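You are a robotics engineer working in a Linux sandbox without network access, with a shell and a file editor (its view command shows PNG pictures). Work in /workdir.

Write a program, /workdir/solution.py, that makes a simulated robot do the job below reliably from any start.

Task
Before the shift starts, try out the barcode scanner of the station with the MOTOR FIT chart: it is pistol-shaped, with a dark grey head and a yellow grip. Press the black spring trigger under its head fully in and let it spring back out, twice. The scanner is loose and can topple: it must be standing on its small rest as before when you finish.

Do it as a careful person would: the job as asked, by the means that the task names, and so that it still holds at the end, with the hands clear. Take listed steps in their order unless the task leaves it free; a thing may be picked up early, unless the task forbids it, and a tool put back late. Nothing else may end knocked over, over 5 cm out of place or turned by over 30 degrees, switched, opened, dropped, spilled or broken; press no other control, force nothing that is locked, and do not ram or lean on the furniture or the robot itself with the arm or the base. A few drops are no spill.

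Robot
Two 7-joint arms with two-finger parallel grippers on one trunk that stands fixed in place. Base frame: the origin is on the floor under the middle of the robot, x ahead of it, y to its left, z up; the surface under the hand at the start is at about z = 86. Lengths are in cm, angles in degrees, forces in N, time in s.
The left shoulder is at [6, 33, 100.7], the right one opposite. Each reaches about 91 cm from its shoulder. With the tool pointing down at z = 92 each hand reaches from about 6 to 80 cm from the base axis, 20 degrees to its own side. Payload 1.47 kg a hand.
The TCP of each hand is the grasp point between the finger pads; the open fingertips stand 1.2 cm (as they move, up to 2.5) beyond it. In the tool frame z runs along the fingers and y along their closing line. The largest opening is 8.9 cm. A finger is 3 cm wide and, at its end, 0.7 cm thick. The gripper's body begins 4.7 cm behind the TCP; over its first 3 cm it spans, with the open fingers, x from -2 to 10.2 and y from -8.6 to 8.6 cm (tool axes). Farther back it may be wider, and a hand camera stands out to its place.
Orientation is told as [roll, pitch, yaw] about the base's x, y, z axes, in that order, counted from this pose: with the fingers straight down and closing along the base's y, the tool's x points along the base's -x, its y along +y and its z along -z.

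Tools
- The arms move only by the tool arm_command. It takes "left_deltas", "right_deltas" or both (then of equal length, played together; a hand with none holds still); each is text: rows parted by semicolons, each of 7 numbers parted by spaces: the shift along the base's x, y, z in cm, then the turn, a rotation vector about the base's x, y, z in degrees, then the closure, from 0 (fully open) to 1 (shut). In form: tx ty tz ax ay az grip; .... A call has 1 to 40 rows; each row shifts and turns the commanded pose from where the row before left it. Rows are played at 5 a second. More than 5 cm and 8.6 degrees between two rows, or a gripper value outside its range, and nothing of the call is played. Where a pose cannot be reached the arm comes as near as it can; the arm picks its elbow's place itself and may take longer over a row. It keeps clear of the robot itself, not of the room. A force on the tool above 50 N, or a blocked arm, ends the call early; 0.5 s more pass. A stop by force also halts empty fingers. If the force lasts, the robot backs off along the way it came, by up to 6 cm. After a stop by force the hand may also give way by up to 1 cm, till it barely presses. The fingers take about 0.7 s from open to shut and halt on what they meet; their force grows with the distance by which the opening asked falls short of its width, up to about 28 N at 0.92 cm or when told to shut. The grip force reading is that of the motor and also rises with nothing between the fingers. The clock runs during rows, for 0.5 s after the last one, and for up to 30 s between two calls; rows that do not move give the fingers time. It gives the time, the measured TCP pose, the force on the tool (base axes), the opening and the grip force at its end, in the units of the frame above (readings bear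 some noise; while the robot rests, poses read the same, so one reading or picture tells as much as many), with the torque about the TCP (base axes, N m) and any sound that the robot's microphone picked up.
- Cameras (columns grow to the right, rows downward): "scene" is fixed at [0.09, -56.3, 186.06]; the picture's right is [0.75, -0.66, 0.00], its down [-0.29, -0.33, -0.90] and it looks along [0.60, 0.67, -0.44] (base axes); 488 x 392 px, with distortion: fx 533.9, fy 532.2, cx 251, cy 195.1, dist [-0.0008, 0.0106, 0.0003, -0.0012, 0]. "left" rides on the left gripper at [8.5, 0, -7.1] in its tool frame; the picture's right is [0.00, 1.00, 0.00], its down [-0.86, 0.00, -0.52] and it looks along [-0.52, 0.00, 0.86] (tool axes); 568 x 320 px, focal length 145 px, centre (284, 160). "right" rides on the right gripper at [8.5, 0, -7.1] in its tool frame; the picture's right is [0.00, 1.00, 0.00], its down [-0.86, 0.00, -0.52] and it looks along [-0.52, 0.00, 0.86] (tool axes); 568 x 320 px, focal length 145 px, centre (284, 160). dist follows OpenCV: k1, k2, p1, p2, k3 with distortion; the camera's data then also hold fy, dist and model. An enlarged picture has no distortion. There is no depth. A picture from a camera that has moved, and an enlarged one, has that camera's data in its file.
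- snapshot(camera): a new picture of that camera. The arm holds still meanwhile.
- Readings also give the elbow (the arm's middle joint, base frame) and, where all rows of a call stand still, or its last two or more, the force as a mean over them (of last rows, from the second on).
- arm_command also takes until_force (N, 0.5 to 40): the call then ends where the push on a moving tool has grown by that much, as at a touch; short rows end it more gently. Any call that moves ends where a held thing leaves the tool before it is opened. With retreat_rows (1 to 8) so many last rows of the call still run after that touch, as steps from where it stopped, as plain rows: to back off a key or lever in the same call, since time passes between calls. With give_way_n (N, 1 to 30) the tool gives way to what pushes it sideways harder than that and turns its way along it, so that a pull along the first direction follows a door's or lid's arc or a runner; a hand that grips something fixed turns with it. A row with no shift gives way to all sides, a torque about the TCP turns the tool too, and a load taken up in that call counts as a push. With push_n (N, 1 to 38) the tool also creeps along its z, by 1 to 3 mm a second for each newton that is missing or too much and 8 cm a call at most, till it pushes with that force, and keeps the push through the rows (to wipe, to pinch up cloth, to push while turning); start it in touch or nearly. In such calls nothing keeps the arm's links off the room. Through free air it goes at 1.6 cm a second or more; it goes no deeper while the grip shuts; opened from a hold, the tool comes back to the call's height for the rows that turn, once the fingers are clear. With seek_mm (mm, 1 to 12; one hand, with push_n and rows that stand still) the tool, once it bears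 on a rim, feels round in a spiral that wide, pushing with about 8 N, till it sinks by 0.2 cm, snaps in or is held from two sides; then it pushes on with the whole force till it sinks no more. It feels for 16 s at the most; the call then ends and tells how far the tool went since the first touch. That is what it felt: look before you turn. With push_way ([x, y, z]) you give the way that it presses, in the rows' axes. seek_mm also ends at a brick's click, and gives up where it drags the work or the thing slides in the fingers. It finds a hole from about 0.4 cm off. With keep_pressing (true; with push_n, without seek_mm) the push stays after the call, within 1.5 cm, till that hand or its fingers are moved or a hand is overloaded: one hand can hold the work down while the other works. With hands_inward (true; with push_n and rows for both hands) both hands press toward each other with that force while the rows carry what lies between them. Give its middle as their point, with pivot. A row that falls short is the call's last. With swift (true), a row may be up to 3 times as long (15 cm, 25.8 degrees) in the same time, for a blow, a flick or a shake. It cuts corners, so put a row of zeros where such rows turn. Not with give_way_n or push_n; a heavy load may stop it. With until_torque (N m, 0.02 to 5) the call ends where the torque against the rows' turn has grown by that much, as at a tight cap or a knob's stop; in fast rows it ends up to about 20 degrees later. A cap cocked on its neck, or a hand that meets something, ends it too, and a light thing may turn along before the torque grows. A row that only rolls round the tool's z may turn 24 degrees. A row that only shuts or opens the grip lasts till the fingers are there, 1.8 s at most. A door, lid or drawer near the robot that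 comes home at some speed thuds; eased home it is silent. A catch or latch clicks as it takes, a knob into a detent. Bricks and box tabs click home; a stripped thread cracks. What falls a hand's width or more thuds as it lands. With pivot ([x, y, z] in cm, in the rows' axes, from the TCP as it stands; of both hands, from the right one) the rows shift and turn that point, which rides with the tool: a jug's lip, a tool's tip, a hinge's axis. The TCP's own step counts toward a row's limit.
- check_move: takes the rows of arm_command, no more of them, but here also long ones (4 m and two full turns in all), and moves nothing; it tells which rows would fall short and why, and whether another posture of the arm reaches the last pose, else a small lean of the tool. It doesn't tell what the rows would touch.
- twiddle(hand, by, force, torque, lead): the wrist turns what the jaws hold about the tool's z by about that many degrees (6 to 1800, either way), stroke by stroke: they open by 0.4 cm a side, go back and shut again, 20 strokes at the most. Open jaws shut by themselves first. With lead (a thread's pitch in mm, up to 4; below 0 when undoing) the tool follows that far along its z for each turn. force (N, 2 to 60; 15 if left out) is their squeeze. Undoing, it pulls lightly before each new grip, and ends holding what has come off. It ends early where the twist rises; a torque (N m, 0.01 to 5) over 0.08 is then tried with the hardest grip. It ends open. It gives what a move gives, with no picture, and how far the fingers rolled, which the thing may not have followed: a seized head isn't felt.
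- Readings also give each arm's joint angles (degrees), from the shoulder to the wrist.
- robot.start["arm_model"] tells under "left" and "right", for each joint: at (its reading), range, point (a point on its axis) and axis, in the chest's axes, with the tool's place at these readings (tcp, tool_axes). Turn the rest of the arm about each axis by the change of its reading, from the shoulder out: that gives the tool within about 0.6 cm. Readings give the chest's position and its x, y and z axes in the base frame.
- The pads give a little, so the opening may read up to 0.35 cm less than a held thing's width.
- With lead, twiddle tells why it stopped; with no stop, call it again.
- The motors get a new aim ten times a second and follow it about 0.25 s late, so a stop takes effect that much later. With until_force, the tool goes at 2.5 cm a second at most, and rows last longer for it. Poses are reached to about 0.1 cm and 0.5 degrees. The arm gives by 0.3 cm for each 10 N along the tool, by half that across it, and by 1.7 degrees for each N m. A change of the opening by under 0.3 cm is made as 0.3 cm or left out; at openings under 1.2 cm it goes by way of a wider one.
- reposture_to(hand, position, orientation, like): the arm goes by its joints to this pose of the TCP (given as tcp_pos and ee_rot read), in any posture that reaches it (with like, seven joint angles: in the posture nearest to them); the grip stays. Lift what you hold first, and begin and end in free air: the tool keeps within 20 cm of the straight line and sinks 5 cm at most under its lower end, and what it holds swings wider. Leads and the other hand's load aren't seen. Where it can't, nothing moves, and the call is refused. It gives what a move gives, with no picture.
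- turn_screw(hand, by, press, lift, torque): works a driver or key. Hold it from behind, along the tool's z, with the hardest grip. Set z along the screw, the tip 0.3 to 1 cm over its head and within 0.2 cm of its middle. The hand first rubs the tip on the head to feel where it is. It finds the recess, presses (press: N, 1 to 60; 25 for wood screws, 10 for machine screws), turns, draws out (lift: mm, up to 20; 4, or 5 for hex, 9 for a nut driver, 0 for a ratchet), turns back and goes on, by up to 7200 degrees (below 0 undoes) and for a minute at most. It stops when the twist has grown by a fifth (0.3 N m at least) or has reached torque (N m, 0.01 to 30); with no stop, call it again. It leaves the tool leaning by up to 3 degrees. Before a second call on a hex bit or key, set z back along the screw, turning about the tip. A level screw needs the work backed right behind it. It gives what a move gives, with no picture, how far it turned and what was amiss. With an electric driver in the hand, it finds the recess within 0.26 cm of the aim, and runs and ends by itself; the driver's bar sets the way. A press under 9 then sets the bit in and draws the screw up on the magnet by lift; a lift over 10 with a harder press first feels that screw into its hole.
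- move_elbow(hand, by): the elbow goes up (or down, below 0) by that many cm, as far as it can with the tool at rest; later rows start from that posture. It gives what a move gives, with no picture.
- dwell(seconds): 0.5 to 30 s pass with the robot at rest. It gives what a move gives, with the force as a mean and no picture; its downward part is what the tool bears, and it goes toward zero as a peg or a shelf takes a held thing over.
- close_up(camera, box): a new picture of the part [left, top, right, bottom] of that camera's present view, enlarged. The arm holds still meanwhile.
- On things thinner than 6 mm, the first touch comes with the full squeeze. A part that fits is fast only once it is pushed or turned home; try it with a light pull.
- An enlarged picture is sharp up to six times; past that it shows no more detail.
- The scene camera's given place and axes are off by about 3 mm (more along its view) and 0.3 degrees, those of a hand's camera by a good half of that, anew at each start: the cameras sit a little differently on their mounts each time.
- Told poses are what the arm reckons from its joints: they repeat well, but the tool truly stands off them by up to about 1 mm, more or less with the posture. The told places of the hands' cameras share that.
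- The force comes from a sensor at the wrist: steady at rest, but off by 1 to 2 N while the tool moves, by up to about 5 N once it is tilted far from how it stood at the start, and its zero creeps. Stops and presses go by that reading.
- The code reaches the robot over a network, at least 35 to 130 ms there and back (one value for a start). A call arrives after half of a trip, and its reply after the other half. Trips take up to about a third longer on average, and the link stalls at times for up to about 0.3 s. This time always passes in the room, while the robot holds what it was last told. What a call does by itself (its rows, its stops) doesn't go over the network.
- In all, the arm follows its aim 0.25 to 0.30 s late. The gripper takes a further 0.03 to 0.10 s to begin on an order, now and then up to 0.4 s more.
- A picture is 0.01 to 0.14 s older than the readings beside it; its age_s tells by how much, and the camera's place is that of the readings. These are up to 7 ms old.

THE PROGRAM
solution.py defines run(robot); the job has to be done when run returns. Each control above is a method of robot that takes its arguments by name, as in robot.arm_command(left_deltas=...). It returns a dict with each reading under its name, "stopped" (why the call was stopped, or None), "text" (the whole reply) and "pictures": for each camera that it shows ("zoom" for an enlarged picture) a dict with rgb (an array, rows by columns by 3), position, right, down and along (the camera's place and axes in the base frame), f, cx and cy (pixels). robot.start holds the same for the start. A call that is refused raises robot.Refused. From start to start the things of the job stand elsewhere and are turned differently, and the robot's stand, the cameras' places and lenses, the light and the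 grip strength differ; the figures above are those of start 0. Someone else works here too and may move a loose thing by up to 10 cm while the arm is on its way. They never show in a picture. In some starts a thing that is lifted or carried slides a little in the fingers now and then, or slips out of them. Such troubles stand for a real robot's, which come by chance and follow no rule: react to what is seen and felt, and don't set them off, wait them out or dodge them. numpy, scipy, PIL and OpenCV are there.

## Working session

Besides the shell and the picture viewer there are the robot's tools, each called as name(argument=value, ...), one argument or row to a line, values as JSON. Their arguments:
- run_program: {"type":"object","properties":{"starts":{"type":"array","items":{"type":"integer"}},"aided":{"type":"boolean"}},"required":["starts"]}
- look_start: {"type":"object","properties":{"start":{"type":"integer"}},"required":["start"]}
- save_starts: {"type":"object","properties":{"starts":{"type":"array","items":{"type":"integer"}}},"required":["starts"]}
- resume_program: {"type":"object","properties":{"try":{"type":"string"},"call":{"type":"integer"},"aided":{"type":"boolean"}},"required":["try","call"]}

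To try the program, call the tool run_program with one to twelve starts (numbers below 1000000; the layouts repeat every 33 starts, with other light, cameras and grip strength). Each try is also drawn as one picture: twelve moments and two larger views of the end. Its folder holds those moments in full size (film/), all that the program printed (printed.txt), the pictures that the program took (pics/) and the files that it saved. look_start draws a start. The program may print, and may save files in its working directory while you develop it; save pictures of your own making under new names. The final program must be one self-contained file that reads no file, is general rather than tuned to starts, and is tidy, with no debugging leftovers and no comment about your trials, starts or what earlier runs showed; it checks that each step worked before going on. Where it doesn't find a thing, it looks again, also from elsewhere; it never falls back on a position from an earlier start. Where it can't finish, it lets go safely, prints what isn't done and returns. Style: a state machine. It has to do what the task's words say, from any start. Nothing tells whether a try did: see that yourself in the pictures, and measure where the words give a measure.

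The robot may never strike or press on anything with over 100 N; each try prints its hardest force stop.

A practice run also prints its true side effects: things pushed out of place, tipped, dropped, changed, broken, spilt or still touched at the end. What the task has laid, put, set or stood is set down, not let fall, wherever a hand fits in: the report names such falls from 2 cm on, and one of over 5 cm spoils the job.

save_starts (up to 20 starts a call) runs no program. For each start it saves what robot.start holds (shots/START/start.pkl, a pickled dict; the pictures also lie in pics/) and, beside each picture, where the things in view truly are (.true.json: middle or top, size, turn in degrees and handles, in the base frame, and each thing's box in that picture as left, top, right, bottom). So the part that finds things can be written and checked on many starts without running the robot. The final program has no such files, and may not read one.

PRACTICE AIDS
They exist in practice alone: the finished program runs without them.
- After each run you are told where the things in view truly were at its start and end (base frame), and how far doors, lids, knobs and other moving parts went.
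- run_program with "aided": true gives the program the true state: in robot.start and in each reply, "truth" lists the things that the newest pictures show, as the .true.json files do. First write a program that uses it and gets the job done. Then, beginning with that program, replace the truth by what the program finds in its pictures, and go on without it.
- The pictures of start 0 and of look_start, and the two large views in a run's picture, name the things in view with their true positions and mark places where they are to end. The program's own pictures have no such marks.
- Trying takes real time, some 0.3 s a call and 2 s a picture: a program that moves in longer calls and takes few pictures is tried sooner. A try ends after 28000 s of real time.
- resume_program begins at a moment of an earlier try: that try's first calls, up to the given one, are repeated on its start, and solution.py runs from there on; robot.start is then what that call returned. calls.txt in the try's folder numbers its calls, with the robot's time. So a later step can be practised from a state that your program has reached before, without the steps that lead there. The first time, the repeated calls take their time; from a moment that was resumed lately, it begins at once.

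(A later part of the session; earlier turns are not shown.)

run_program(
  starts=[132000,132002,132004,132005,132006,132007,132008,132009,132010,132011,132012],
)

```text
start 132000: the program ran to its end; ended at 40 s after 26 calls; force stops 0; side effects: none; picture: runs/017_start132000/film.png
truly, at the start (base frame, cm): motor station scanner trigger middle [68.1, -10.3, 136.1], slid to -0.0 (shut 0.0, open 0.4); barcode scanner middle [68.3, -10.8, 134.6], turned 25.0 degrees; pump cover middle [65.2, -32.9, 110.4], turned -90.0 degrees; pump cover middle [65.2, -25.5, 110.4], turned -90.0 degrees; parts crate middle [70.2, -29.2, 118.0], turned -90.0 degrees; pump cover middle [70.6, -32.9, 113.0], turned -90.0 degrees; pump cover middle [70.6, -25.5, 113.0], turned -90.0 degrees; rusty valve with a torn seal middle [51.0, 21.0, 88.1], turned -60.0 degrees; actuator housing middle [56.0, 33.0, 88.5], turned -88.0 degrees; non-return valve middle [53.4, 14.2, 88.5], turned 17.0 degrees; pump cover middle [76.1, -32.9, 115.5], turned -90.0 degrees; pump cover middle [76.1, -25.5, 115.5], turned -90.0 degrees
truly, at the end (base frame, cm): motor station scanner trigger middle [68.1, -10.2, 136.1], slid to -0.0 (shut 0.0, open 0.4); barcode scanner middle [68.3, -10.8, 134.6], turned 25.0 degrees; parts crate middle [70.2, -29.2, 118.0], turned -90.0 degrees; pump cover middle [65.2, -25.5, 110.4], turned -90.0 degrees; pump cover middle [65.2, -32.9, 110.4], turned -90.0 degrees; pump cover middle [70.6, -25.5, 113.0], turned -90.0 degrees; pump cover middle [70.6, -32.9, 113.0], turned -90.0 degrees; motor station emergency stop middle [73.9, 34.3, 156.7], slid to -0.0 (shut 0.0, open 0.8); pump cover middle [76.1, -25.5, 115.5], turned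 -90.0 degrees; pump cover middle [76.1, -32.9, 115.5], turned -90.0 degrees; motor station reset button middle [76.0, 40.4, 157.1], slid to -0.0 (shut 0.0, open 0.4); motor station mode switch middle [75.1, 44.0, 156.9], turned to 0.0 degrees (shut 0.0, open 90.0)
truly, parts that move: motor station scanner trigger slides from 0 (shut) to 4 (open) mm: -0 at the start, -0 to 4 on the way, -0 at the end; motor station emergency stop slides from 0 (shut) to 8 (open) mm: -0 at the start, -0 to -0 on the way, -0 at the end; motor station reset button slides from 0 (shut) to 4 (open) mm: -0 at the start, -0 to -0 on the way, -0 at the end; motor station mode switch turns from 0 (shut) to 90 (open) degrees: 0 at the start, 0 to 0 on the way, 0 at the end; front instruction leaf turns from 0 (shut) to 95 (open) degrees: 0 at the start, 0 to 0 on the way, 0 at the end; middle instruction leaf turns from 0 (shut) to 91 (open) degrees: 0 at the start, 0 to 0 on the way, 0 at the end; back instruction leaf turns from 0 (shut) to 87 (open) degrees: 0 at the start, 0 to 0 on the way, 0 at the end; motor station nutrunner slides from 0 (shut) to 210 (open) mm: -0 at the start, -0 to -0 on the way, -0 at the end
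The scanner stands at [68.2, -10.9, 126.4], turned 25 degrees.
Press 1: the trigger is in, at an opening of 4.35 cm.
Press 2: the trigger is in, at an opening of 4.35 cm.
Done: the trigger was pressed twice and the scanner stands on its rest.

start 132002: the program ran to its end; ended at 44 s after 29 calls; force stops 0; side effects: none; picture: runs/017_start132002/film.png
truly, at the start (base frame, cm): motor station scanner trigger middle [65.1, -13.9, 136.1], slid to -0.0 (shut 0.0, open 0.4); barcode scanner middle [65.0, -14.5, 134.6], turned -7.0 degrees; parts crate middle [65.2, -34.2, 118.0], turned -90.0 degrees; actuator housing middle [51.0, 28.0, 88.5], turned -88.0 degrees; rusty valve with a torn seal middle [46.0, 16.0, 88.1], turned -60.0 degrees; pump motor middle [57.2, 46.1, 92.7], turned -81.0 degrees; motor station start button middle [60.6, -28.5, 91.6], slid to -0.0 (shut 0.0, open 0.4); job card middle [50.0, -22.0, 86.0], turned -85.0 degrees; pump motor middle [57.2, 54.0, 92.7], turned -82.0 degrees; non-return valve middle [48.4, 9.2, 88.5], turned 17.0 degrees; pump motor middle [49.1, 62.0, 92.7], turned -77.0 degrees
truly, at the end (base frame, cm): motor station scanner trigger middle [65.1, -14.0, 136.1], slid to -0.0 (shut 0.0, open 0.4); barcode scanner middle [65.1, -14.6, 134.6], turned -7.0 degrees; parts crate middle [65.2, -34.2, 118.0], turned -90.0 degrees; pump cover middle [60.2, -30.5, 110.4], turned -90.0 degrees; pump cover middle [65.6, -30.5, 113.0], turned -90.0 degrees; pump cover middle [65.6, -37.9, 113.0], turned -90.0 degrees; motor station emergency stop middle [68.9, 29.3, 156.7], slid to -0.0 (shut 0.0, open 0.8); pump cover middle [71.1, -30.5, 115.5], turned -90.0 degrees; pump cover middle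 [71.1, -37.9, 115.5], turned -90.0 degrees; motor station mode switch middle [70.1, 39.0, 156.9], turned to 0.0 degrees (shut 0.0, open 90.0); front instruction leaf middle [71.2, -26.4, 166.0], turned to 0.0 degrees (shut 0.0, open 95.0); middle instruction leaf middle [72.1, -28.1, 166.0], turned to 0.0 degrees (shut 0.0, open 91.0); back instruction leaf middle [73.0, -29.8, 166.0], turned to 0.0 degrees (shut 0.0, open 87.0)
truly, parts that move: motor station scanner trigger slides from 0 (shut) to 4 (open) mm: -0 at the start, -0 to 4 on the way, -0 at the end; motor station start button slides from 0 (shut) to 4 (open) mm: -0 at the start, -0 to -0 on the way, -0 at the end; motor station emergency stop slides from 0 (shut) to 8 (open) mm: -0 at the start, -0 to -0 on the way, -0 at the end; front instruction leaf turns from 0 (shut) to 95 (open) degrees: 0 at the start, 0 to 0 on the way, 0 at the end; middle instruction leaf turns from 0 (shut) to 91 (open) degrees: 0 at the start, 0 to 0 on the way, 0 at the end; back instruction leaf turns from 0 (shut) to 87 (open) degrees: 0 at the start, 0 to 0 on the way, 0 at the end; motor station mode switch turns from 0 (shut) to 90 (open) degrees: 0 at the start, 0 to 0 on the way, 0 at the end; motor station reset button slides from 0 (shut) to 4 (open) mm: -0 at the start, -0 to -0 on the way, -0 at the end
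The scanner stands at [64.9, -14.5, 126.3], turned -8 degrees.
Press 1: the trigger is in, at an opening of 4.36 cm.
Press 2: the trigger is in, at an opening of 4.36 cm.
Done: the trigger was pressed twice and the scanner stands on its rest.

start 132004: the program ran to its end; ended at 42 s after 29 calls; force stops 0; side effects: none; picture: runs/017_start132004/film.png
truly, at the start (base frame, cm): motor station scanner trigger middle [64.2, -15.2, 136.1], slid to -0.0 (shut 0.0, open 0.4); barcode scanner middle [64.5, -14.7, 134.6], turned 149.0 degrees; parts crate middle [65.2, -34.2, 118.0], turned -90.0 degrees; actuator housing middle [51.0, 28.0, 88.5], turned -88.0 degrees; rusty valve with a torn seal middle [46.0, 16.0, 88.1], turned -60.0 degrees; pump motor middle [57.2, 46.1, 92.7], turned -81.0 degrees; motor station start button middle [60.6, -28.5, 91.6], slid to -0.0 (shut 0.0, open 0.4); job card middle [50.0, -22.0, 86.0], turned -85.0 degrees; pump motor middle [57.2, 54.0, 92.7], turned -82.0 degrees; non-return valve middle [48.4, 9.2, 88.5], turned 17.0 degrees; pump motor middle [49.1, 62.0, 92.7], turned -77.0 degrees
truly, at the end (base frame, cm): motor station scanner trigger middle [64.2, -15.3, 136.1], slid to -0.0 (shut 0.0, open 0.4); barcode scanner middle [64.5, -14.7, 134.6], turned 148.0 degrees; parts crate middle [65.2, -34.2, 118.0], turned -90.0 degrees; pump cover middle [60.2, -30.5, 110.4], turned -90.0 degrees; pump cover middle [60.2, -37.9, 110.4], turned -90.0 degrees; pump cover middle [65.6, -30.5, 113.0], turned -90.0 degrees; pump cover middle [65.6, -37.9, 113.0], turned -90.0 degrees; motor station emergency stop middle [68.9, 29.3, 156.7], slid to -0.0 (shut 0.0, open 0.8); pump cover middle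 [71.1, -30.5, 115.5], turned -90.0 degrees; pump cover middle [71.1, -37.9, 115.5], turned -90.0 degrees; motor station reset button middle [71.0, 35.4, 157.1], slid to -0.0 (shut 0.0, open 0.4); motor station mode switch middle [70.1, 39.0, 156.9], turned to 0.0 degrees (shut 0.0, open 90.0); front instruction leaf middle [71.2, -26.4, 166.0], turned to 0.0 degrees (shut 0.0, open 95.0); middle instruction leaf middle [72.1, -28.1, 166.0], turned to 0.0 degrees (shut 0.0, open 91.0); back instruction leaf middle [73.0, -29.8, 166.0], turned to 0.0 degrees (shut 0.0, open 87.0)
truly, parts that move: motor station scanner trigger slides from 0 (shut) to 4 (open) mm: -0 at the start, -0 to 4 on the way, -0 at the end; motor station start button slides from 0 (shut) to 4 (open) mm: -0 at the start, -0 to -0 on the way, -0 at the end; motor station emergency stop slides from 0 (shut) to 8 (open) mm: -0 at the start, -0 to -0 on the way, -0 at the end; motor station reset button slides from 0 (shut) to 4 (open) mm: -0 at the start, -0 to -0 on the way, -0 at the end; motor station mode switch turns from 0 (shut) to 90 (open) degrees: 0 at the start, 0 to 0 on the way, 0 at the end; front instruction leaf turns from 0 (shut) to 95 (open) degrees: 0 at the start, 0 to 0 on the way, 0 at the end; middle instruction leaf turns from 0 (shut) to 91 (open) degrees: 0 at the start, 0 to 0 on the way, 0 at the end; back instruction leaf turns from 0 (shut) to 87 (open) degrees: 0 at the start, 0 to 0 on the way, 0 at the end
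The scanner stands at [64.3, -14.7, 126.0], turned 148 degrees.
Press 1: the trigger is in, at an opening of 4.4 cm.
Press 2: the trigger is in, at an opening of 4.4 cm.
Done: the trigger was pressed twice and the scanner stands on its rest.

start 132005: the program ran to its end; ended at 40 s after 26 calls; force stops 0; side effects: none; picture: runs/017_start132005/film.png
truly, at the start (base frame, cm): motor station scanner trigger middle [74.0, 5.3, 136.1], slid to -0.0 (shut 0.0, open 0.4); barcode scanner middle [74.5, 5.6, 134.6], turned 120.0 degrees; rusty valve with a torn seal middle [56.0, 36.0, 88.1], turned -60.0 degrees; pump cover middle [70.2, -17.9, 110.4], turned -90.0 degrees; non-return valve middle [58.4, 29.2, 88.5], turned 17.0 degrees; non-return valve middle [58.4, 25.6, 88.5], turned -4.0 degrees; non-return valve middle [58.4, 22.0, 88.5], turned 33.0 degrees
truly, at the end (base frame, cm): motor station scanner trigger middle [74.0, 5.3, 136.1], slid to -0.0 (shut 0.0, open 0.4); barcode scanner middle [74.5, 5.6, 134.6], turned 120.0 degrees; pump cover middle [70.2, -17.9, 110.4], turned -90.0 degrees; parts crate middle [75.2, -14.2, 118.0], turned -90.0 degrees; pump cover middle [70.2, -10.5, 110.4], turned -90.0 degrees; pump cover middle [75.6, -17.9, 113.0], turned -90.0 degrees; pump cover middle [75.6, -10.5, 113.0], turned -90.0 degrees
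truly, parts that move: motor station scanner trigger slides from 0 (shut) to 4 (open) mm: -0 at the start, -0 to 4 on the way, -0 at the end; motor station nutrunner slides from 0 (shut) to 210 (open) mm: -0 at the start, -0 to -0 on the way, -0 at the end; motor station emergency stop slides from 0 (shut) to 8 (open) mm: -0 at the start, -0 to -0 on the way, -0 at the end; front instruction leaf turns from 0 (shut) to 95 (open) degrees: 0 at the start, 0 to 0 on the way, 0 at the end; middle instruction leaf turns from 0 (shut) to 91 (open) degrees: 0 at the start, 0 to 0 on the way, 0 at the end; back instruction leaf turns from 0 (shut) to 87 (open) degrees: 0 at the start, 0 to 0 on the way, 0 at the end; motor station clamp pad slides from 0 (shut) to 1 (open) mm: -0 at the start, -0 to -0 on the way, -0 at the end; motor station clamp arm turns from -2 (shut) to 70 (open) degrees: 66.4 at the start, 66.4 to 66.4 on the way, 66.4 at the end
The scanner stands at [74.7, 5.7, 126.4], turned 120 degrees.
Press 1: the trigger is in, at an opening of 4.35 cm.
Press 2: the trigger is in, at an opening of 4.35 cm.
Done: the trigger was pressed twice and the scanner stands on its rest.

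start 132006: the program ran to its end; ended at 37 s after 26 calls; force stops 0; side effects: none; picture: runs/017_start132006/film.png
truly, at the start (base frame, cm): motor station scanner trigger middle [63.6, -14.0, 136.1], slid to -0.0 (shut 0.0, open 0.4); barcode scanner middle [63.6, -14.6, 134.6], turned 4.0 degrees; parts crate middle [65.2, -34.2, 118.0], turned -90.0 degrees; pump cover middle [65.6, -30.5, 113.0], turned -90.0 degrees; pump cover middle [65.6, -37.9, 113.0], turned -90.0 degrees; pump cover middle [71.1, -30.5, 115.5], turned -90.0 degrees; pump cover middle [71.1, -37.9, 115.5], turned -90.0 degrees; actuator housing middle [51.0, 28.0, 88.5], turned -88.0 degrees; rusty valve with a torn seal middle [46.0, 16.0, 88.1], turned -60.0 degrees; pump motor middle [57.2, 46.1, 92.7], turned -81.0 degrees; motor station start button middle [60.6, -28.5, 91.6], slid to -0.0 (shut 0.0, open 0.4); job card middle [50.0, -22.0, 86.0], turned -85.0 degrees; pump motor middle [57.2, 54.0, 92.7], turned -82.0 degrees; non-return valve middle [48.4, 9.2, 88.5], turned 17.0 degrees; pump motor middle [49.1, 62.0, 92.7], turned -77.0 degrees
truly, at the end (base frame, cm): motor station scanner trigger middle [63.6, -14.0, 136.1], slid to -0.0 (shut 0.0, open 0.4); barcode scanner middle [63.7, -14.6, 134.6], turned 4.0 degrees; parts crate middle [65.2, -34.2, 118.0], turned -90.0 degrees; pump cover middle [60.2, -30.5, 110.4], turned -90.0 degrees; pump cover middle [65.6, -30.5, 113.0], turned -90.0 degrees; pump cover middle [65.6, -37.9, 113.0], turned -90.0 degrees; motor station emergency stop middle [68.9, 29.3, 156.7], slid to -0.0 (shut 0.0, open 0.8); pump cover middle [71.1, -30.5, 115.5], turned -90.0 degrees; pump cover middle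 [71.1, -37.9, 115.5], turned -90.0 degrees; motor station reset button middle [71.0, 35.4, 157.1], slid to -0.0 (shut 0.0, open 0.4); motor station mode switch middle [70.1, 39.0, 156.9], turned to 0.0 degrees (shut 0.0, open 90.0); front instruction leaf middle [71.2, -26.4, 166.0], turned to 0.0 degrees (shut 0.0, open 95.0); middle instruction leaf middle [72.1, -28.1, 166.0], turned to 0.0 degrees (shut 0.0, open 91.0); back instruction leaf middle [73.0, -29.8, 166.0], turned to 0.0 degrees (shut 0.0, open 87.0)
truly, parts that move: motor station scanner trigger slides from 0 (shut) to 4 (open) mm: -0 at the start, -0 to 4 on the way, -0 at the end; motor station start button slides from 0 (shut) to 4 (open) mm: -0 at the start, -0 to -0 on the way, -0 at the end; motor station emergency stop slides from 0 (shut) to 8 (open) mm: -0 at the start, -0 to -0 on the way, -0 at the end; motor station reset button slides from 0 (shut) to 4 (open) mm: -0 at the start, -0 to -0 on the way, -0 at the end; motor station mode switch turns from 0 (shut) to 90 (open) degrees: 0 at the start, 0 to 0 on the way, 0 at the end; front instruction leaf turns from 0 (shut) to 95 (open) degrees: 0 at the start, 0 to 0 on the way, 0 at the end; middle instruction leaf turns from 0 (shut) to 91 (open) degrees: 0 at the start, 0 to 0 on the way, 0 at the end; back instruction leaf turns from 0 (shut) to 87 (open) degrees: 0 at the start, 0 to 0 on the way, 0 at the end
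The scanner stands at [63.8, -14.7, 126.6], turned 4 degrees.
Press 1: the trigger is in, at an opening of 4.4 cm.
Press 2: the trigger is in, at an opening of 4.4 cm.
Done: the trigger was pressed twice and the scanner stands on its rest.

start 132007: the program ran to its end; ended at 43 s after 29 calls; force stops 0; side effects: none; picture: runs/017_start132007/film.png
truly, at the start (base frame, cm): motor station scanner trigger middle [65.0, -10.2, 136.1], slid to -0.0 (shut 0.0, open 0.4); barcode scanner middle [65.0, -9.6, 134.6], turned -177.0 degrees; parts crate middle [65.2, -29.2, 118.0], turned -90.0 degrees; rusty valve with a torn seal middle [46.0, 21.0, 88.1], turned -60.0 degrees; actuator housing middle [51.0, 33.0, 88.5], turned -88.0 degrees; non-return valve middle [48.4, 14.2, 88.5], turned 17.0 degrees; pump motor middle [57.2, 51.1, 92.7], turned -81.0 degrees; motor station start button middle [60.6, -23.5, 91.6], slid to -0.0 (shut 0.0, open 0.4); non-return valve middle [52.0, 14.2, 88.5], turned -169.0 degrees; non-return valve middle [48.4, 10.6, 88.5], turned -4.0 degrees; job card middle [50.0, -17.0, 86.0], turned -85.0 degrees; actuator housing middle [57.0, -45.0, 88.5], turned -90.0 degrees
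truly, at the end (base frame, cm): motor station scanner trigger middle [65.1, -10.1, 136.1], slid to -0.0 (shut 0.0, open 0.4); barcode scanner middle [65.1, -9.5, 134.6], turned -177.0 degrees; parts crate middle [65.2, -29.2, 118.0], turned -90.0 degrees; pump cover middle [60.2, -25.5, 110.4], turned -90.0 degrees; pump cover middle [60.2, -32.9, 110.4], turned -90.0 degrees; pump cover middle [65.6, -25.5, 113.0], turned -90.0 degrees; pump cover middle [65.6, -32.9, 113.0], turned -90.0 degrees; motor station emergency stop middle [68.9, 34.3, 156.7], slid to -0.0 (shut 0.0, open 0.8); pump cover middle [71.1, -25.5, 115.5], turned -90.0 degrees; pump cover middle [71.1, -32.9, 115.5], turned -90.0 degrees; motor station mode switch middle [70.1, 44.0, 156.9], turned to 0.0 degrees (shut 0.0, open 90.0); front instruction leaf middle [71.2, -21.4, 166.0], turned to 0.0 degrees (shut 0.0, open 95.0); middle instruction leaf middle [72.1, -23.1, 166.0], turned to 0.0 degrees (shut 0.0, open 91.0); back instruction leaf middle [73.0, -24.7, 166.0], turned to 0.0 degrees (shut 0.0, open 87.0)
truly, parts that move: motor station scanner trigger slides from 0 (shut) to 4 (open) mm: -0 at the start, -0 to 4 on the way, -0 at the end; motor station start button slides from 0 (shut) to 4 (open) mm: -0 at the start, -0 to -0 on the way, -0 at the end; motor station emergency stop slides from 0 (shut) to 8 (open) mm: -0 at the start, -0 to -0 on the way, -0 at the end; front instruction leaf turns from 0 (shut) to 95 (open) degrees: 0 at the start, 0 to 0 on the way, 0 at the end; middle instruction leaf turns from 0 (shut) to 91 (open) degrees: 0 at the start, 0 to 0 on the way, 0 at the end; back instruction leaf turns from 0 (shut) to 87 (open) degrees: 0 at the start,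 0 to 0 on the way, 0 at the end; motor station mode switch turns from 0 (shut) to 90 (open) degrees: 0 at the start, 0 to 0 on the way, 0 at the end; motor station nutrunner slides from 0 (shut) to 210 (open) mm: -0 at the start, -0 to -0 on the way, -0 at the end
The scanner stands at [65.2, -9.8, 126.1], turned -178 degrees.
Press 1: the trigger is in, at an opening of 4.4 cm.
Press 2: the trigger is in, at an opening of 4.4 cm.
Done: the trigger was pressed twice and the scanner stands on its rest.

start 132008: the program ran to its end; ended at 39 s after 26 calls; force stops 0; side effects: none; picture: runs/017_start132008/film.png
truly, at the start (base frame, cm): motor station scanner trigger middle [69.3, -14.6, 136.1], slid to -0.0 (shut 0.0, open 0.4); barcode scanner middle [69.5, -14.0, 134.6], turned 159.0 degrees; parts crate middle [70.2, -34.2, 118.0], turned -90.0 degrees; rusty valve with a torn seal middle [51.0, 16.0, 88.1], turned -60.0 degrees; actuator housing middle [56.0, 28.0, 88.5], turned -88.0 degrees; pump motor middle [62.2, 46.1, 92.7], turned -81.0 degrees; job card middle [55.0, -22.0, 86.0], turned -85.0 degrees
truly, at the end (base frame, cm): motor station scanner trigger middle [69.3, -14.6, 136.1], slid to -0.0 (shut 0.0, open 0.4); barcode scanner middle [69.5, -14.0, 134.6], turned 160.0 degrees; parts crate middle [70.2, -34.2, 118.0], turned -90.0 degrees; pump cover middle [65.2, -30.5, 110.4], turned -90.0 degrees; pump cover middle [70.6, -30.5, 113.0], turned -90.0 degrees; pump cover middle [70.6, -37.9, 113.0], turned -90.0 degrees; motor station emergency stop middle [73.9, 29.3, 156.7], slid to -0.0 (shut 0.0, open 0.8); pump cover middle [76.1, -30.5, 115.5], turned -90.0 degrees; pump cover middle [76.1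, -37.9, 115.5], turned -90.0 degrees; motor station reset button middle [76.0, 35.4, 157.1], slid to -0.0 (shut 0.0, open 0.4); motor station mode switch middle [75.1, 39.0, 156.9], turned to 0.0 degrees (shut 0.0, open 90.0)
truly, parts that move: motor station scanner trigger slides from 0 (shut) to 4 (open) mm: -0 at the start, -0 to 4 on the way, -0 at the end; motor station emergency stop slides from 0 (shut) to 8 (open) mm: -0 at the start, -0 to -0 on the way, -0 at the end; motor station reset button slides from 0 (shut) to 4 (open) mm: -0 at the start, -0 to -0 on the way, -0 at the end; motor station mode switch turns from 0 (shut) to 90 (open) degrees: 0 at the start, 0 to 0 on the way, 0 at the end; motor station nutrunner slides from 0 (shut) to 210 (open) mm: -0 at the start, -0 to -0 on the way, -0 at the end; front instruction leaf turns from 0 (shut) to 95 (open) degrees: 0 at the start, 0 to 0 on the way, 0 at the end; middle instruction leaf turns from 0 (shut) to 91 (open) degrees: 0 at the start, 0 to 0 on the way, 0 at the end; back instruction leaf turns from 0 (shut) to 87 (open) degrees: 0 at the start, 0 to 0 on the way, 0 at the end
The scanner stands at [69.4, -13.9, 126.7], turned 159 degrees.
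Press 1: the trigger is in, at an opening of 4.41 cm.
Press 2: the trigger is in, at an opening of 4.45 cm.
Done: the trigger was pressed twice and the scanner stands on its rest.

start 132009: the program ran to its end; ended at 39 s after 26 calls; force stops 0; side effects: none; picture: runs/017_start132009/film.png
truly, at the start (base frame, cm): motor station scanner trigger middle [68.4, 1.7, 136.1], slid to -0.0 (shut 0.0, open 0.4); barcode scanner middle [68.1, 2.2, 134.6], turned -148.0 degrees; rusty valve with a torn seal middle [51.0, 31.0, 88.1], turned -60.0 degrees; pump cover middle [65.2, -15.5, 110.4], turned -90.0 degrees; non-return valve middle [53.4, 24.2, 88.5], turned 17.0 degrees; parts crate middle [70.2, -19.2, 118.0], turned -90.0 degrees; non-return valve middle [53.4, 20.6, 88.5], turned -4.0 degrees; non-return valve middle [57.0, 24.2, 88.5], turned -169.0 degrees; non-return valve middle [53.4, 17.0, 88.5], turned 33.0 degrees; pump cover middle [70.6, -15.5, 113.0], turned -90.0 degrees; non-return valve middle [57.0, 20.6, 88.5], turned -21.0 degrees; actuator housing middle [56.0, 43.0, 88.5], turned -88.0 degrees; non-return valve middle [57.0, 17.0, 88.5], turned -36.0 degrees; non-return valve middle [60.6, 24.2, 88.5], turned -44.0 degrees
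truly, at the end (base frame, cm): motor station scanner trigger middle [68.4, 1.6, 136.1], slid to -0.0 (shut 0.0, open 0.4); barcode scanner middle [68.1, 2.1, 134.6], turned -149.0 degrees; pump cover middle [65.2, -22.9, 110.4], turned -90.0 degrees; parts crate middle [70.2, -19.2, 118.0], turned -90.0 degrees; pump cover middle [65.2, -15.5, 110.4], turned -90.0 degrees; pump cover middle [70.6, -22.9, 113.0], turned -90.0 degrees; pump cover middle [70.6, -15.5, 113.0], turned -90.0 degrees; pump cover middle [76.1, -22.9, 115.5], turned -90.0 degrees; pump cover middle [76.1, -15.5, 115.5], turned -90.0 degrees; motor station emergency stop middle [73.9, 44.3, 156.7], slid to -0.0 (shut 0.0, open 0.8)
truly, parts that move: motor station scanner trigger slides from 0 (shut) to 4 (open) mm: -0 at the start, -0 to 4 on the way, -0 at the end; motor station emergency stop slides from 0 (shut) to 8 (open) mm: -0 at the start, -0 to -0 on the way, -0 at the end; front instruction leaf turns from 0 (shut) to 95 (open) degrees: 0 at the start, 0 to 0 on the way, 0 at the end; middle instruction leaf turns from 0 (shut) to 91 (open) degrees: 0 at the start, 0 to 0 on the way, 0 at the end; back instruction leaf turns from 0 (shut) to 87 (open) degrees: 0 at the start, 0 to 0 on the way, 0 at the end; motor station nutrunner slides from 0 (shut) to 210 (open) mm: -0 at the start, -0 to -0 on the way, -0 at the end; motor station clamp arm turns from -2 (shut) to 70 (open) degrees: 66.4 at the start, 66.4 to 66.4 on the way, 66.4 at the end; motor station toggle clamp turns from 0 (shut) to 70 (open) degrees: 70 at the start, 70 to 70 on the way, 70 at the end
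The scanner stands at [68.2, 2.3, 126.3], turned -149 degrees.
Press 1: the trigger is in, at an opening of 4.39 cm.
Press 2: the trigger is in, at an opening of 4.39 cm.
Done: the trigger was pressed twice and the scanner stands on its rest.

start 132010: the program ran to its end; ended at 39 s after 26 calls; force stops 0; side effects: none; picture: runs/017_start132010/film.png
truly, at the start (base frame, cm): motor station scanner trigger middle [68.0, 1.0, 136.1], slid to -0.0 (shut 0.0, open 0.4); barcode scanner middle [68.3, 1.4, 134.6], turned 145.0 degrees; pump cover middle [65.2, -22.9, 110.4], turned -90.0 degrees; rusty valve with a torn seal middle [51.0, 31.0, 88.1], turned -60.0 degrees; non-return valve middle [53.4, 24.2, 88.5], turned 17.0 degrees; parts crate middle [70.2, -19.2, 118.0], turned -90.0 degrees; pump cover middle [70.6, -22.9, 113.0], turned -90.0 degrees; non-return valve middle [53.4, 20.6, 88.5], turned -4.0 degrees; non-return valve middle [57.0, 24.2, 88.5], turned -169.0 degrees; non-return valve middle [53.4, 17.0, 88.5], turned 33.0 degrees; pump cover middle [70.6, -15.5, 113.0], turned -90.0 degrees; non-return valve middle [57.0, 20.6, 88.5], turned -21.0 degrees; actuator housing middle [56.0, 43.0, 88.5], turned -88.0 degrees; non-return valve middle [57.0, 17.0, 88.5], turned -36.0 degrees; non-return valve middle [60.6, 24.2, 88.5], turned -44.0 degrees
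truly, at the end (base frame, cm): motor station scanner trigger middle [68.0, 0.9, 136.1], slid to -0.0 (shut 0.0, open 0.4); barcode scanner middle [68.3, 1.4, 134.6], turned 145.0 degrees; pump cover middle [65.2, -22.9, 110.4], turned -90.0 degrees; parts crate middle [70.2, -19.2, 118.0], turned -90.0 degrees; pump cover middle [65.2, -15.5, 110.4], turned -90.0 degrees; pump cover middle [70.6, -22.9, 113.0], turned -90.0 degrees; pump cover middle [70.6, -15.5, 113.0], turned -90.0 degrees; pump cover middle [76.1, -22.9, 115.5], turned -90.0 degrees; pump cover middle [76.1, -15.5, 115.5], turned -90.0 degrees; motor station emergency stop middle [73.9, 44.3, 156.7], slid to -0.0 (shut 0.0, open 0.8)
truly, parts that move: motor station scanner trigger slides from 0 (shut) to 4 (open) mm: -0 at the start, -0 to 4 on the way, -0 at the end; motor station emergency stop slides from 0 (shut) to 8 (open) mm: -0 at the start, -0 to -0 on the way, -0 at the end; motor station nutrunner slides from 0 (shut) to 210 (open) mm: -0 at the start, -0 to -0 on the way, -0 at the end; front instruction leaf turns from 0 (shut) to 95 (open) degrees: 0 at the start, 0 to 0 on the way, 0 at the end; middle instruction leaf turns from 0 (shut) to 91 (open) degrees: 0 at the start, 0 to 0 on the way, 0 at the end; back instruction leaf turns from 0 (shut) to 87 (open) degrees: 0 at the start, 0 to 0 on the way, 0 at the end; motor station clamp arm turns from -2 (shut) to 70 (open) degrees: 66.4 at the start, 66.4 to 66.4 on the way, 66.4 at the end; motor station toggle clamp turns from 0 (shut) to 70 (open) degrees: 70 at the start, 70 to 70 on the way, 70 at the end
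The scanner stands at [68.2, 1.7, 126.5], turned 146 degrees.
Press 1: the trigger is in, at an opening of 4.36 cm.
Press 2: the trigger is in, at an opening of 4.36 cm.
Done: the trigger was pressed twice and the scanner stands on its rest.

start 132011: the program ran to its end; ended at 38 s after 26 calls; force stops 0; side effects: none; picture: runs/017_start132011/film.png
truly, at the start (base frame, cm): motor station scanner trigger middle [70.8, -9.7, 136.1], slid to -0.0 (shut 0.0, open 0.4); barcode scanner middle [71.0, -9.1, 134.6], turned 161.0 degrees; parts crate middle [70.2, -29.2, 118.0], turned -90.0 degrees; pump cover middle [70.6, -32.9, 113.0], turned -90.0 degrees; rusty valve with a torn seal middle [51.0, 21.0, 88.1], turned -60.0 degrees; actuator housing middle [56.0, 33.0, 88.5], turned -88.0 degrees; non-return valve middle [53.4, 14.2, 88.5], turned 17.0 degrees; pump cover middle [76.1, -32.9, 115.5], turned -90.0 degrees
truly, at the end (base frame, cm): motor station scanner trigger middle [70.9, -9.6, 136.1], slid to -0.0 (shut 0.0, open 0.4); barcode scanner middle [71.0, -9.1, 134.6], turned 162.0 degrees; parts crate middle [70.2, -29.2, 118.0], turned -90.0 degrees; pump cover middle [65.2, -25.5, 110.4], turned -90.0 degrees; pump cover middle [65.2, -32.9, 110.4], turned -90.0 degrees; pump cover middle [70.6, -25.5, 113.0], turned -90.0 degrees; pump cover middle [70.6, -32.9, 113.0], turned -90.0 degrees; motor station emergency stop middle [73.9, 34.3, 156.7], slid to -0.0 (shut 0.0, open 0.8); pump cover middle [76.1, -25.5, 115.5], turned -90.0 degrees; pump cover middle [76.1, -32.9, 115.5], turned -90.0 degrees; motor station reset button middle [76.0, 40.4, 157.1], slid to -0.0 (shut 0.0, open 0.4); motor station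 mode switch middle [75.1, 44.0, 156.9], turned to 0.0 degrees (shut 0.0, open 90.0)
truly, parts that move: motor station scanner trigger slides from 0 (shut) to 4 (open) mm: -0 at the start, -0 to 4 on the way, -0 at the end; motor station emergency stop slides from 0 (shut) to 8 (open) mm: -0 at the start, -0 to -0 on the way, -0 at the end; motor station reset button slides from 0 (shut) to 4 (open) mm: -0 at the start, -0 to -0 on the way, -0 at the end; motor station mode switch turns from 0 (shut) to 90 (open) degrees: 0 at the start, 0 to 0 on the way, 0 at the end; motor station nutrunner slides from 0 (shut) to 210 (open) mm: -0 at the start, -0 to -0 on the way, -0 at the end; front instruction leaf turns from 0 (shut) to 95 (open) degrees: 0 at the start, 0 to 0 on the way, 0 at the end; middle instruction leaf turns from 0 (shut) to 91 (open) degrees: 0 at the start, 0 to 0 on the way, 0 at the end; back instruction leaf turns from 0 (shut) to 87 (open) degrees: 0 at the start, 0 to 0 on the way, 0 at the end
The scanner stands at [71.0, -9.1, 126.4], turned 161 degrees.
Press 1: the trigger is in, at an opening of 4.4 cm.
Press 2: the trigger is in, at an opening of 4.4 cm.
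Done: the trigger was pressed twice and the scanner stands on its rest.

start 132012: the program ran to its end; ended at 42 s after 26 calls; force stops 0; side effects: none; picture: runs/017_start132012/film.png
truly, at the start (base frame, cm): motor station scanner trigger middle [69.4, -0.5, 136.1], slid to -0.0 (shut 0.0, open 0.4); barcode scanner middle [69.7, 0.0, 134.6], turned 147.0 degrees; pump cover middle [65.2, -22.9, 110.4], turned -90.0 degrees; rusty valve with a torn seal middle [51.0, 31.0, 88.1], turned -60.0 degrees; non-return valve middle [53.4, 24.2, 88.5], turned 17.0 degrees; parts crate middle [70.2, -19.2, 118.0], turned -90.0 degrees; pump cover middle [70.6, -22.9, 113.0], turned -90.0 degrees; non-return valve middle [53.4, 20.6, 88.5], turned -4.0 degrees; non-return valve middle [57.0, 24.2, 88.5], turned -169.0 degrees; non-return valve middle [53.4, 17.0, 88.5], turned 33.0 degrees; non-return valve middle [57.0, 20.6, 88.5], turned -21.0 degrees; actuator housing middle [56.0, 43.0, 88.5], turned -88.0 degrees; non-return valve middle [57.0, 17.0, 88.5], turned -36.0 degrees; non-return valve middle [60.6, 24.2, 88.5], turned -44.0 degrees
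truly, at the end (base frame, cm): motor station scanner trigger middle [69.5, -0.3, 136.1], slid to -0.0 (shut 0.0, open 0.4); barcode scanner middle [69.8, 0.2, 134.6], turned 147.0 degrees; pump cover middle [65.2, -22.9, 110.4], turned -90.0 degrees; parts crate middle [70.2, -19.2, 118.0], turned -90.0 degrees; pump cover middle [65.2, -15.5, 110.4], turned -90.0 degrees; pump cover middle [70.6, -22.9, 113.0], turned -90.0 degrees; pump cover middle [70.6, -15.5, 113.0], turned -90.0 degrees; pump cover middle [76.1, -22.9, 115.5], turned -90.0 degrees; pump cover middle [76.1, -15.5, 115.5], turned -90.0 degrees; motor station emergency stop middle [73.9, 44.3, 156.7], slid to -0.0 (shut 0.0, open 0.8)
truly, parts that move: motor station scanner trigger slides from 0 (shut) to 4 (open) mm: -0 at the start, -0 to 4 on the way, -0 at the end; motor station emergency stop slides from 0 (shut) to 8 (open) mm: -0 at the start, -0 to -0 on the way, -0 at the end; motor station nutrunner slides from 0 (shut) to 210 (open) mm: -0 at the start, -0 to -0 on the way, -0 at the end; front instruction leaf turns from 0 (shut) to 95 (open) degrees: 0 at the start, 0 to 0 on the way, 0 at the end; middle instruction leaf turns from 0 (shut) to 91 (open) degrees: 0 at the start, 0 to 0 on the way, 0 at the end; back instruction leaf turns from 0 (shut) to 87 (open) degrees: 0 at the start, 0 to 0 on the way, 0 at the end; motor station clamp pad slides from 0 (shut) to 1 (open) mm: -0 at the start, -0 to -0 on the way, -0 at the end; motor station clamp arm turns from -2 (shut) to 70 (open) degrees: 66.4 at the start, 66.4 to 66.4 on the way, 66.4 at the end
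The scanner stands at [69.7, 0.1, 126.3], turned 146 degrees.
Press 1: the trigger is in, at an opening of 4.39 cm.
Press 2: the trigger is in, at an opening of 4.39 cm.
Done: the trigger was pressed twice and the scanner stands on its rest.
```

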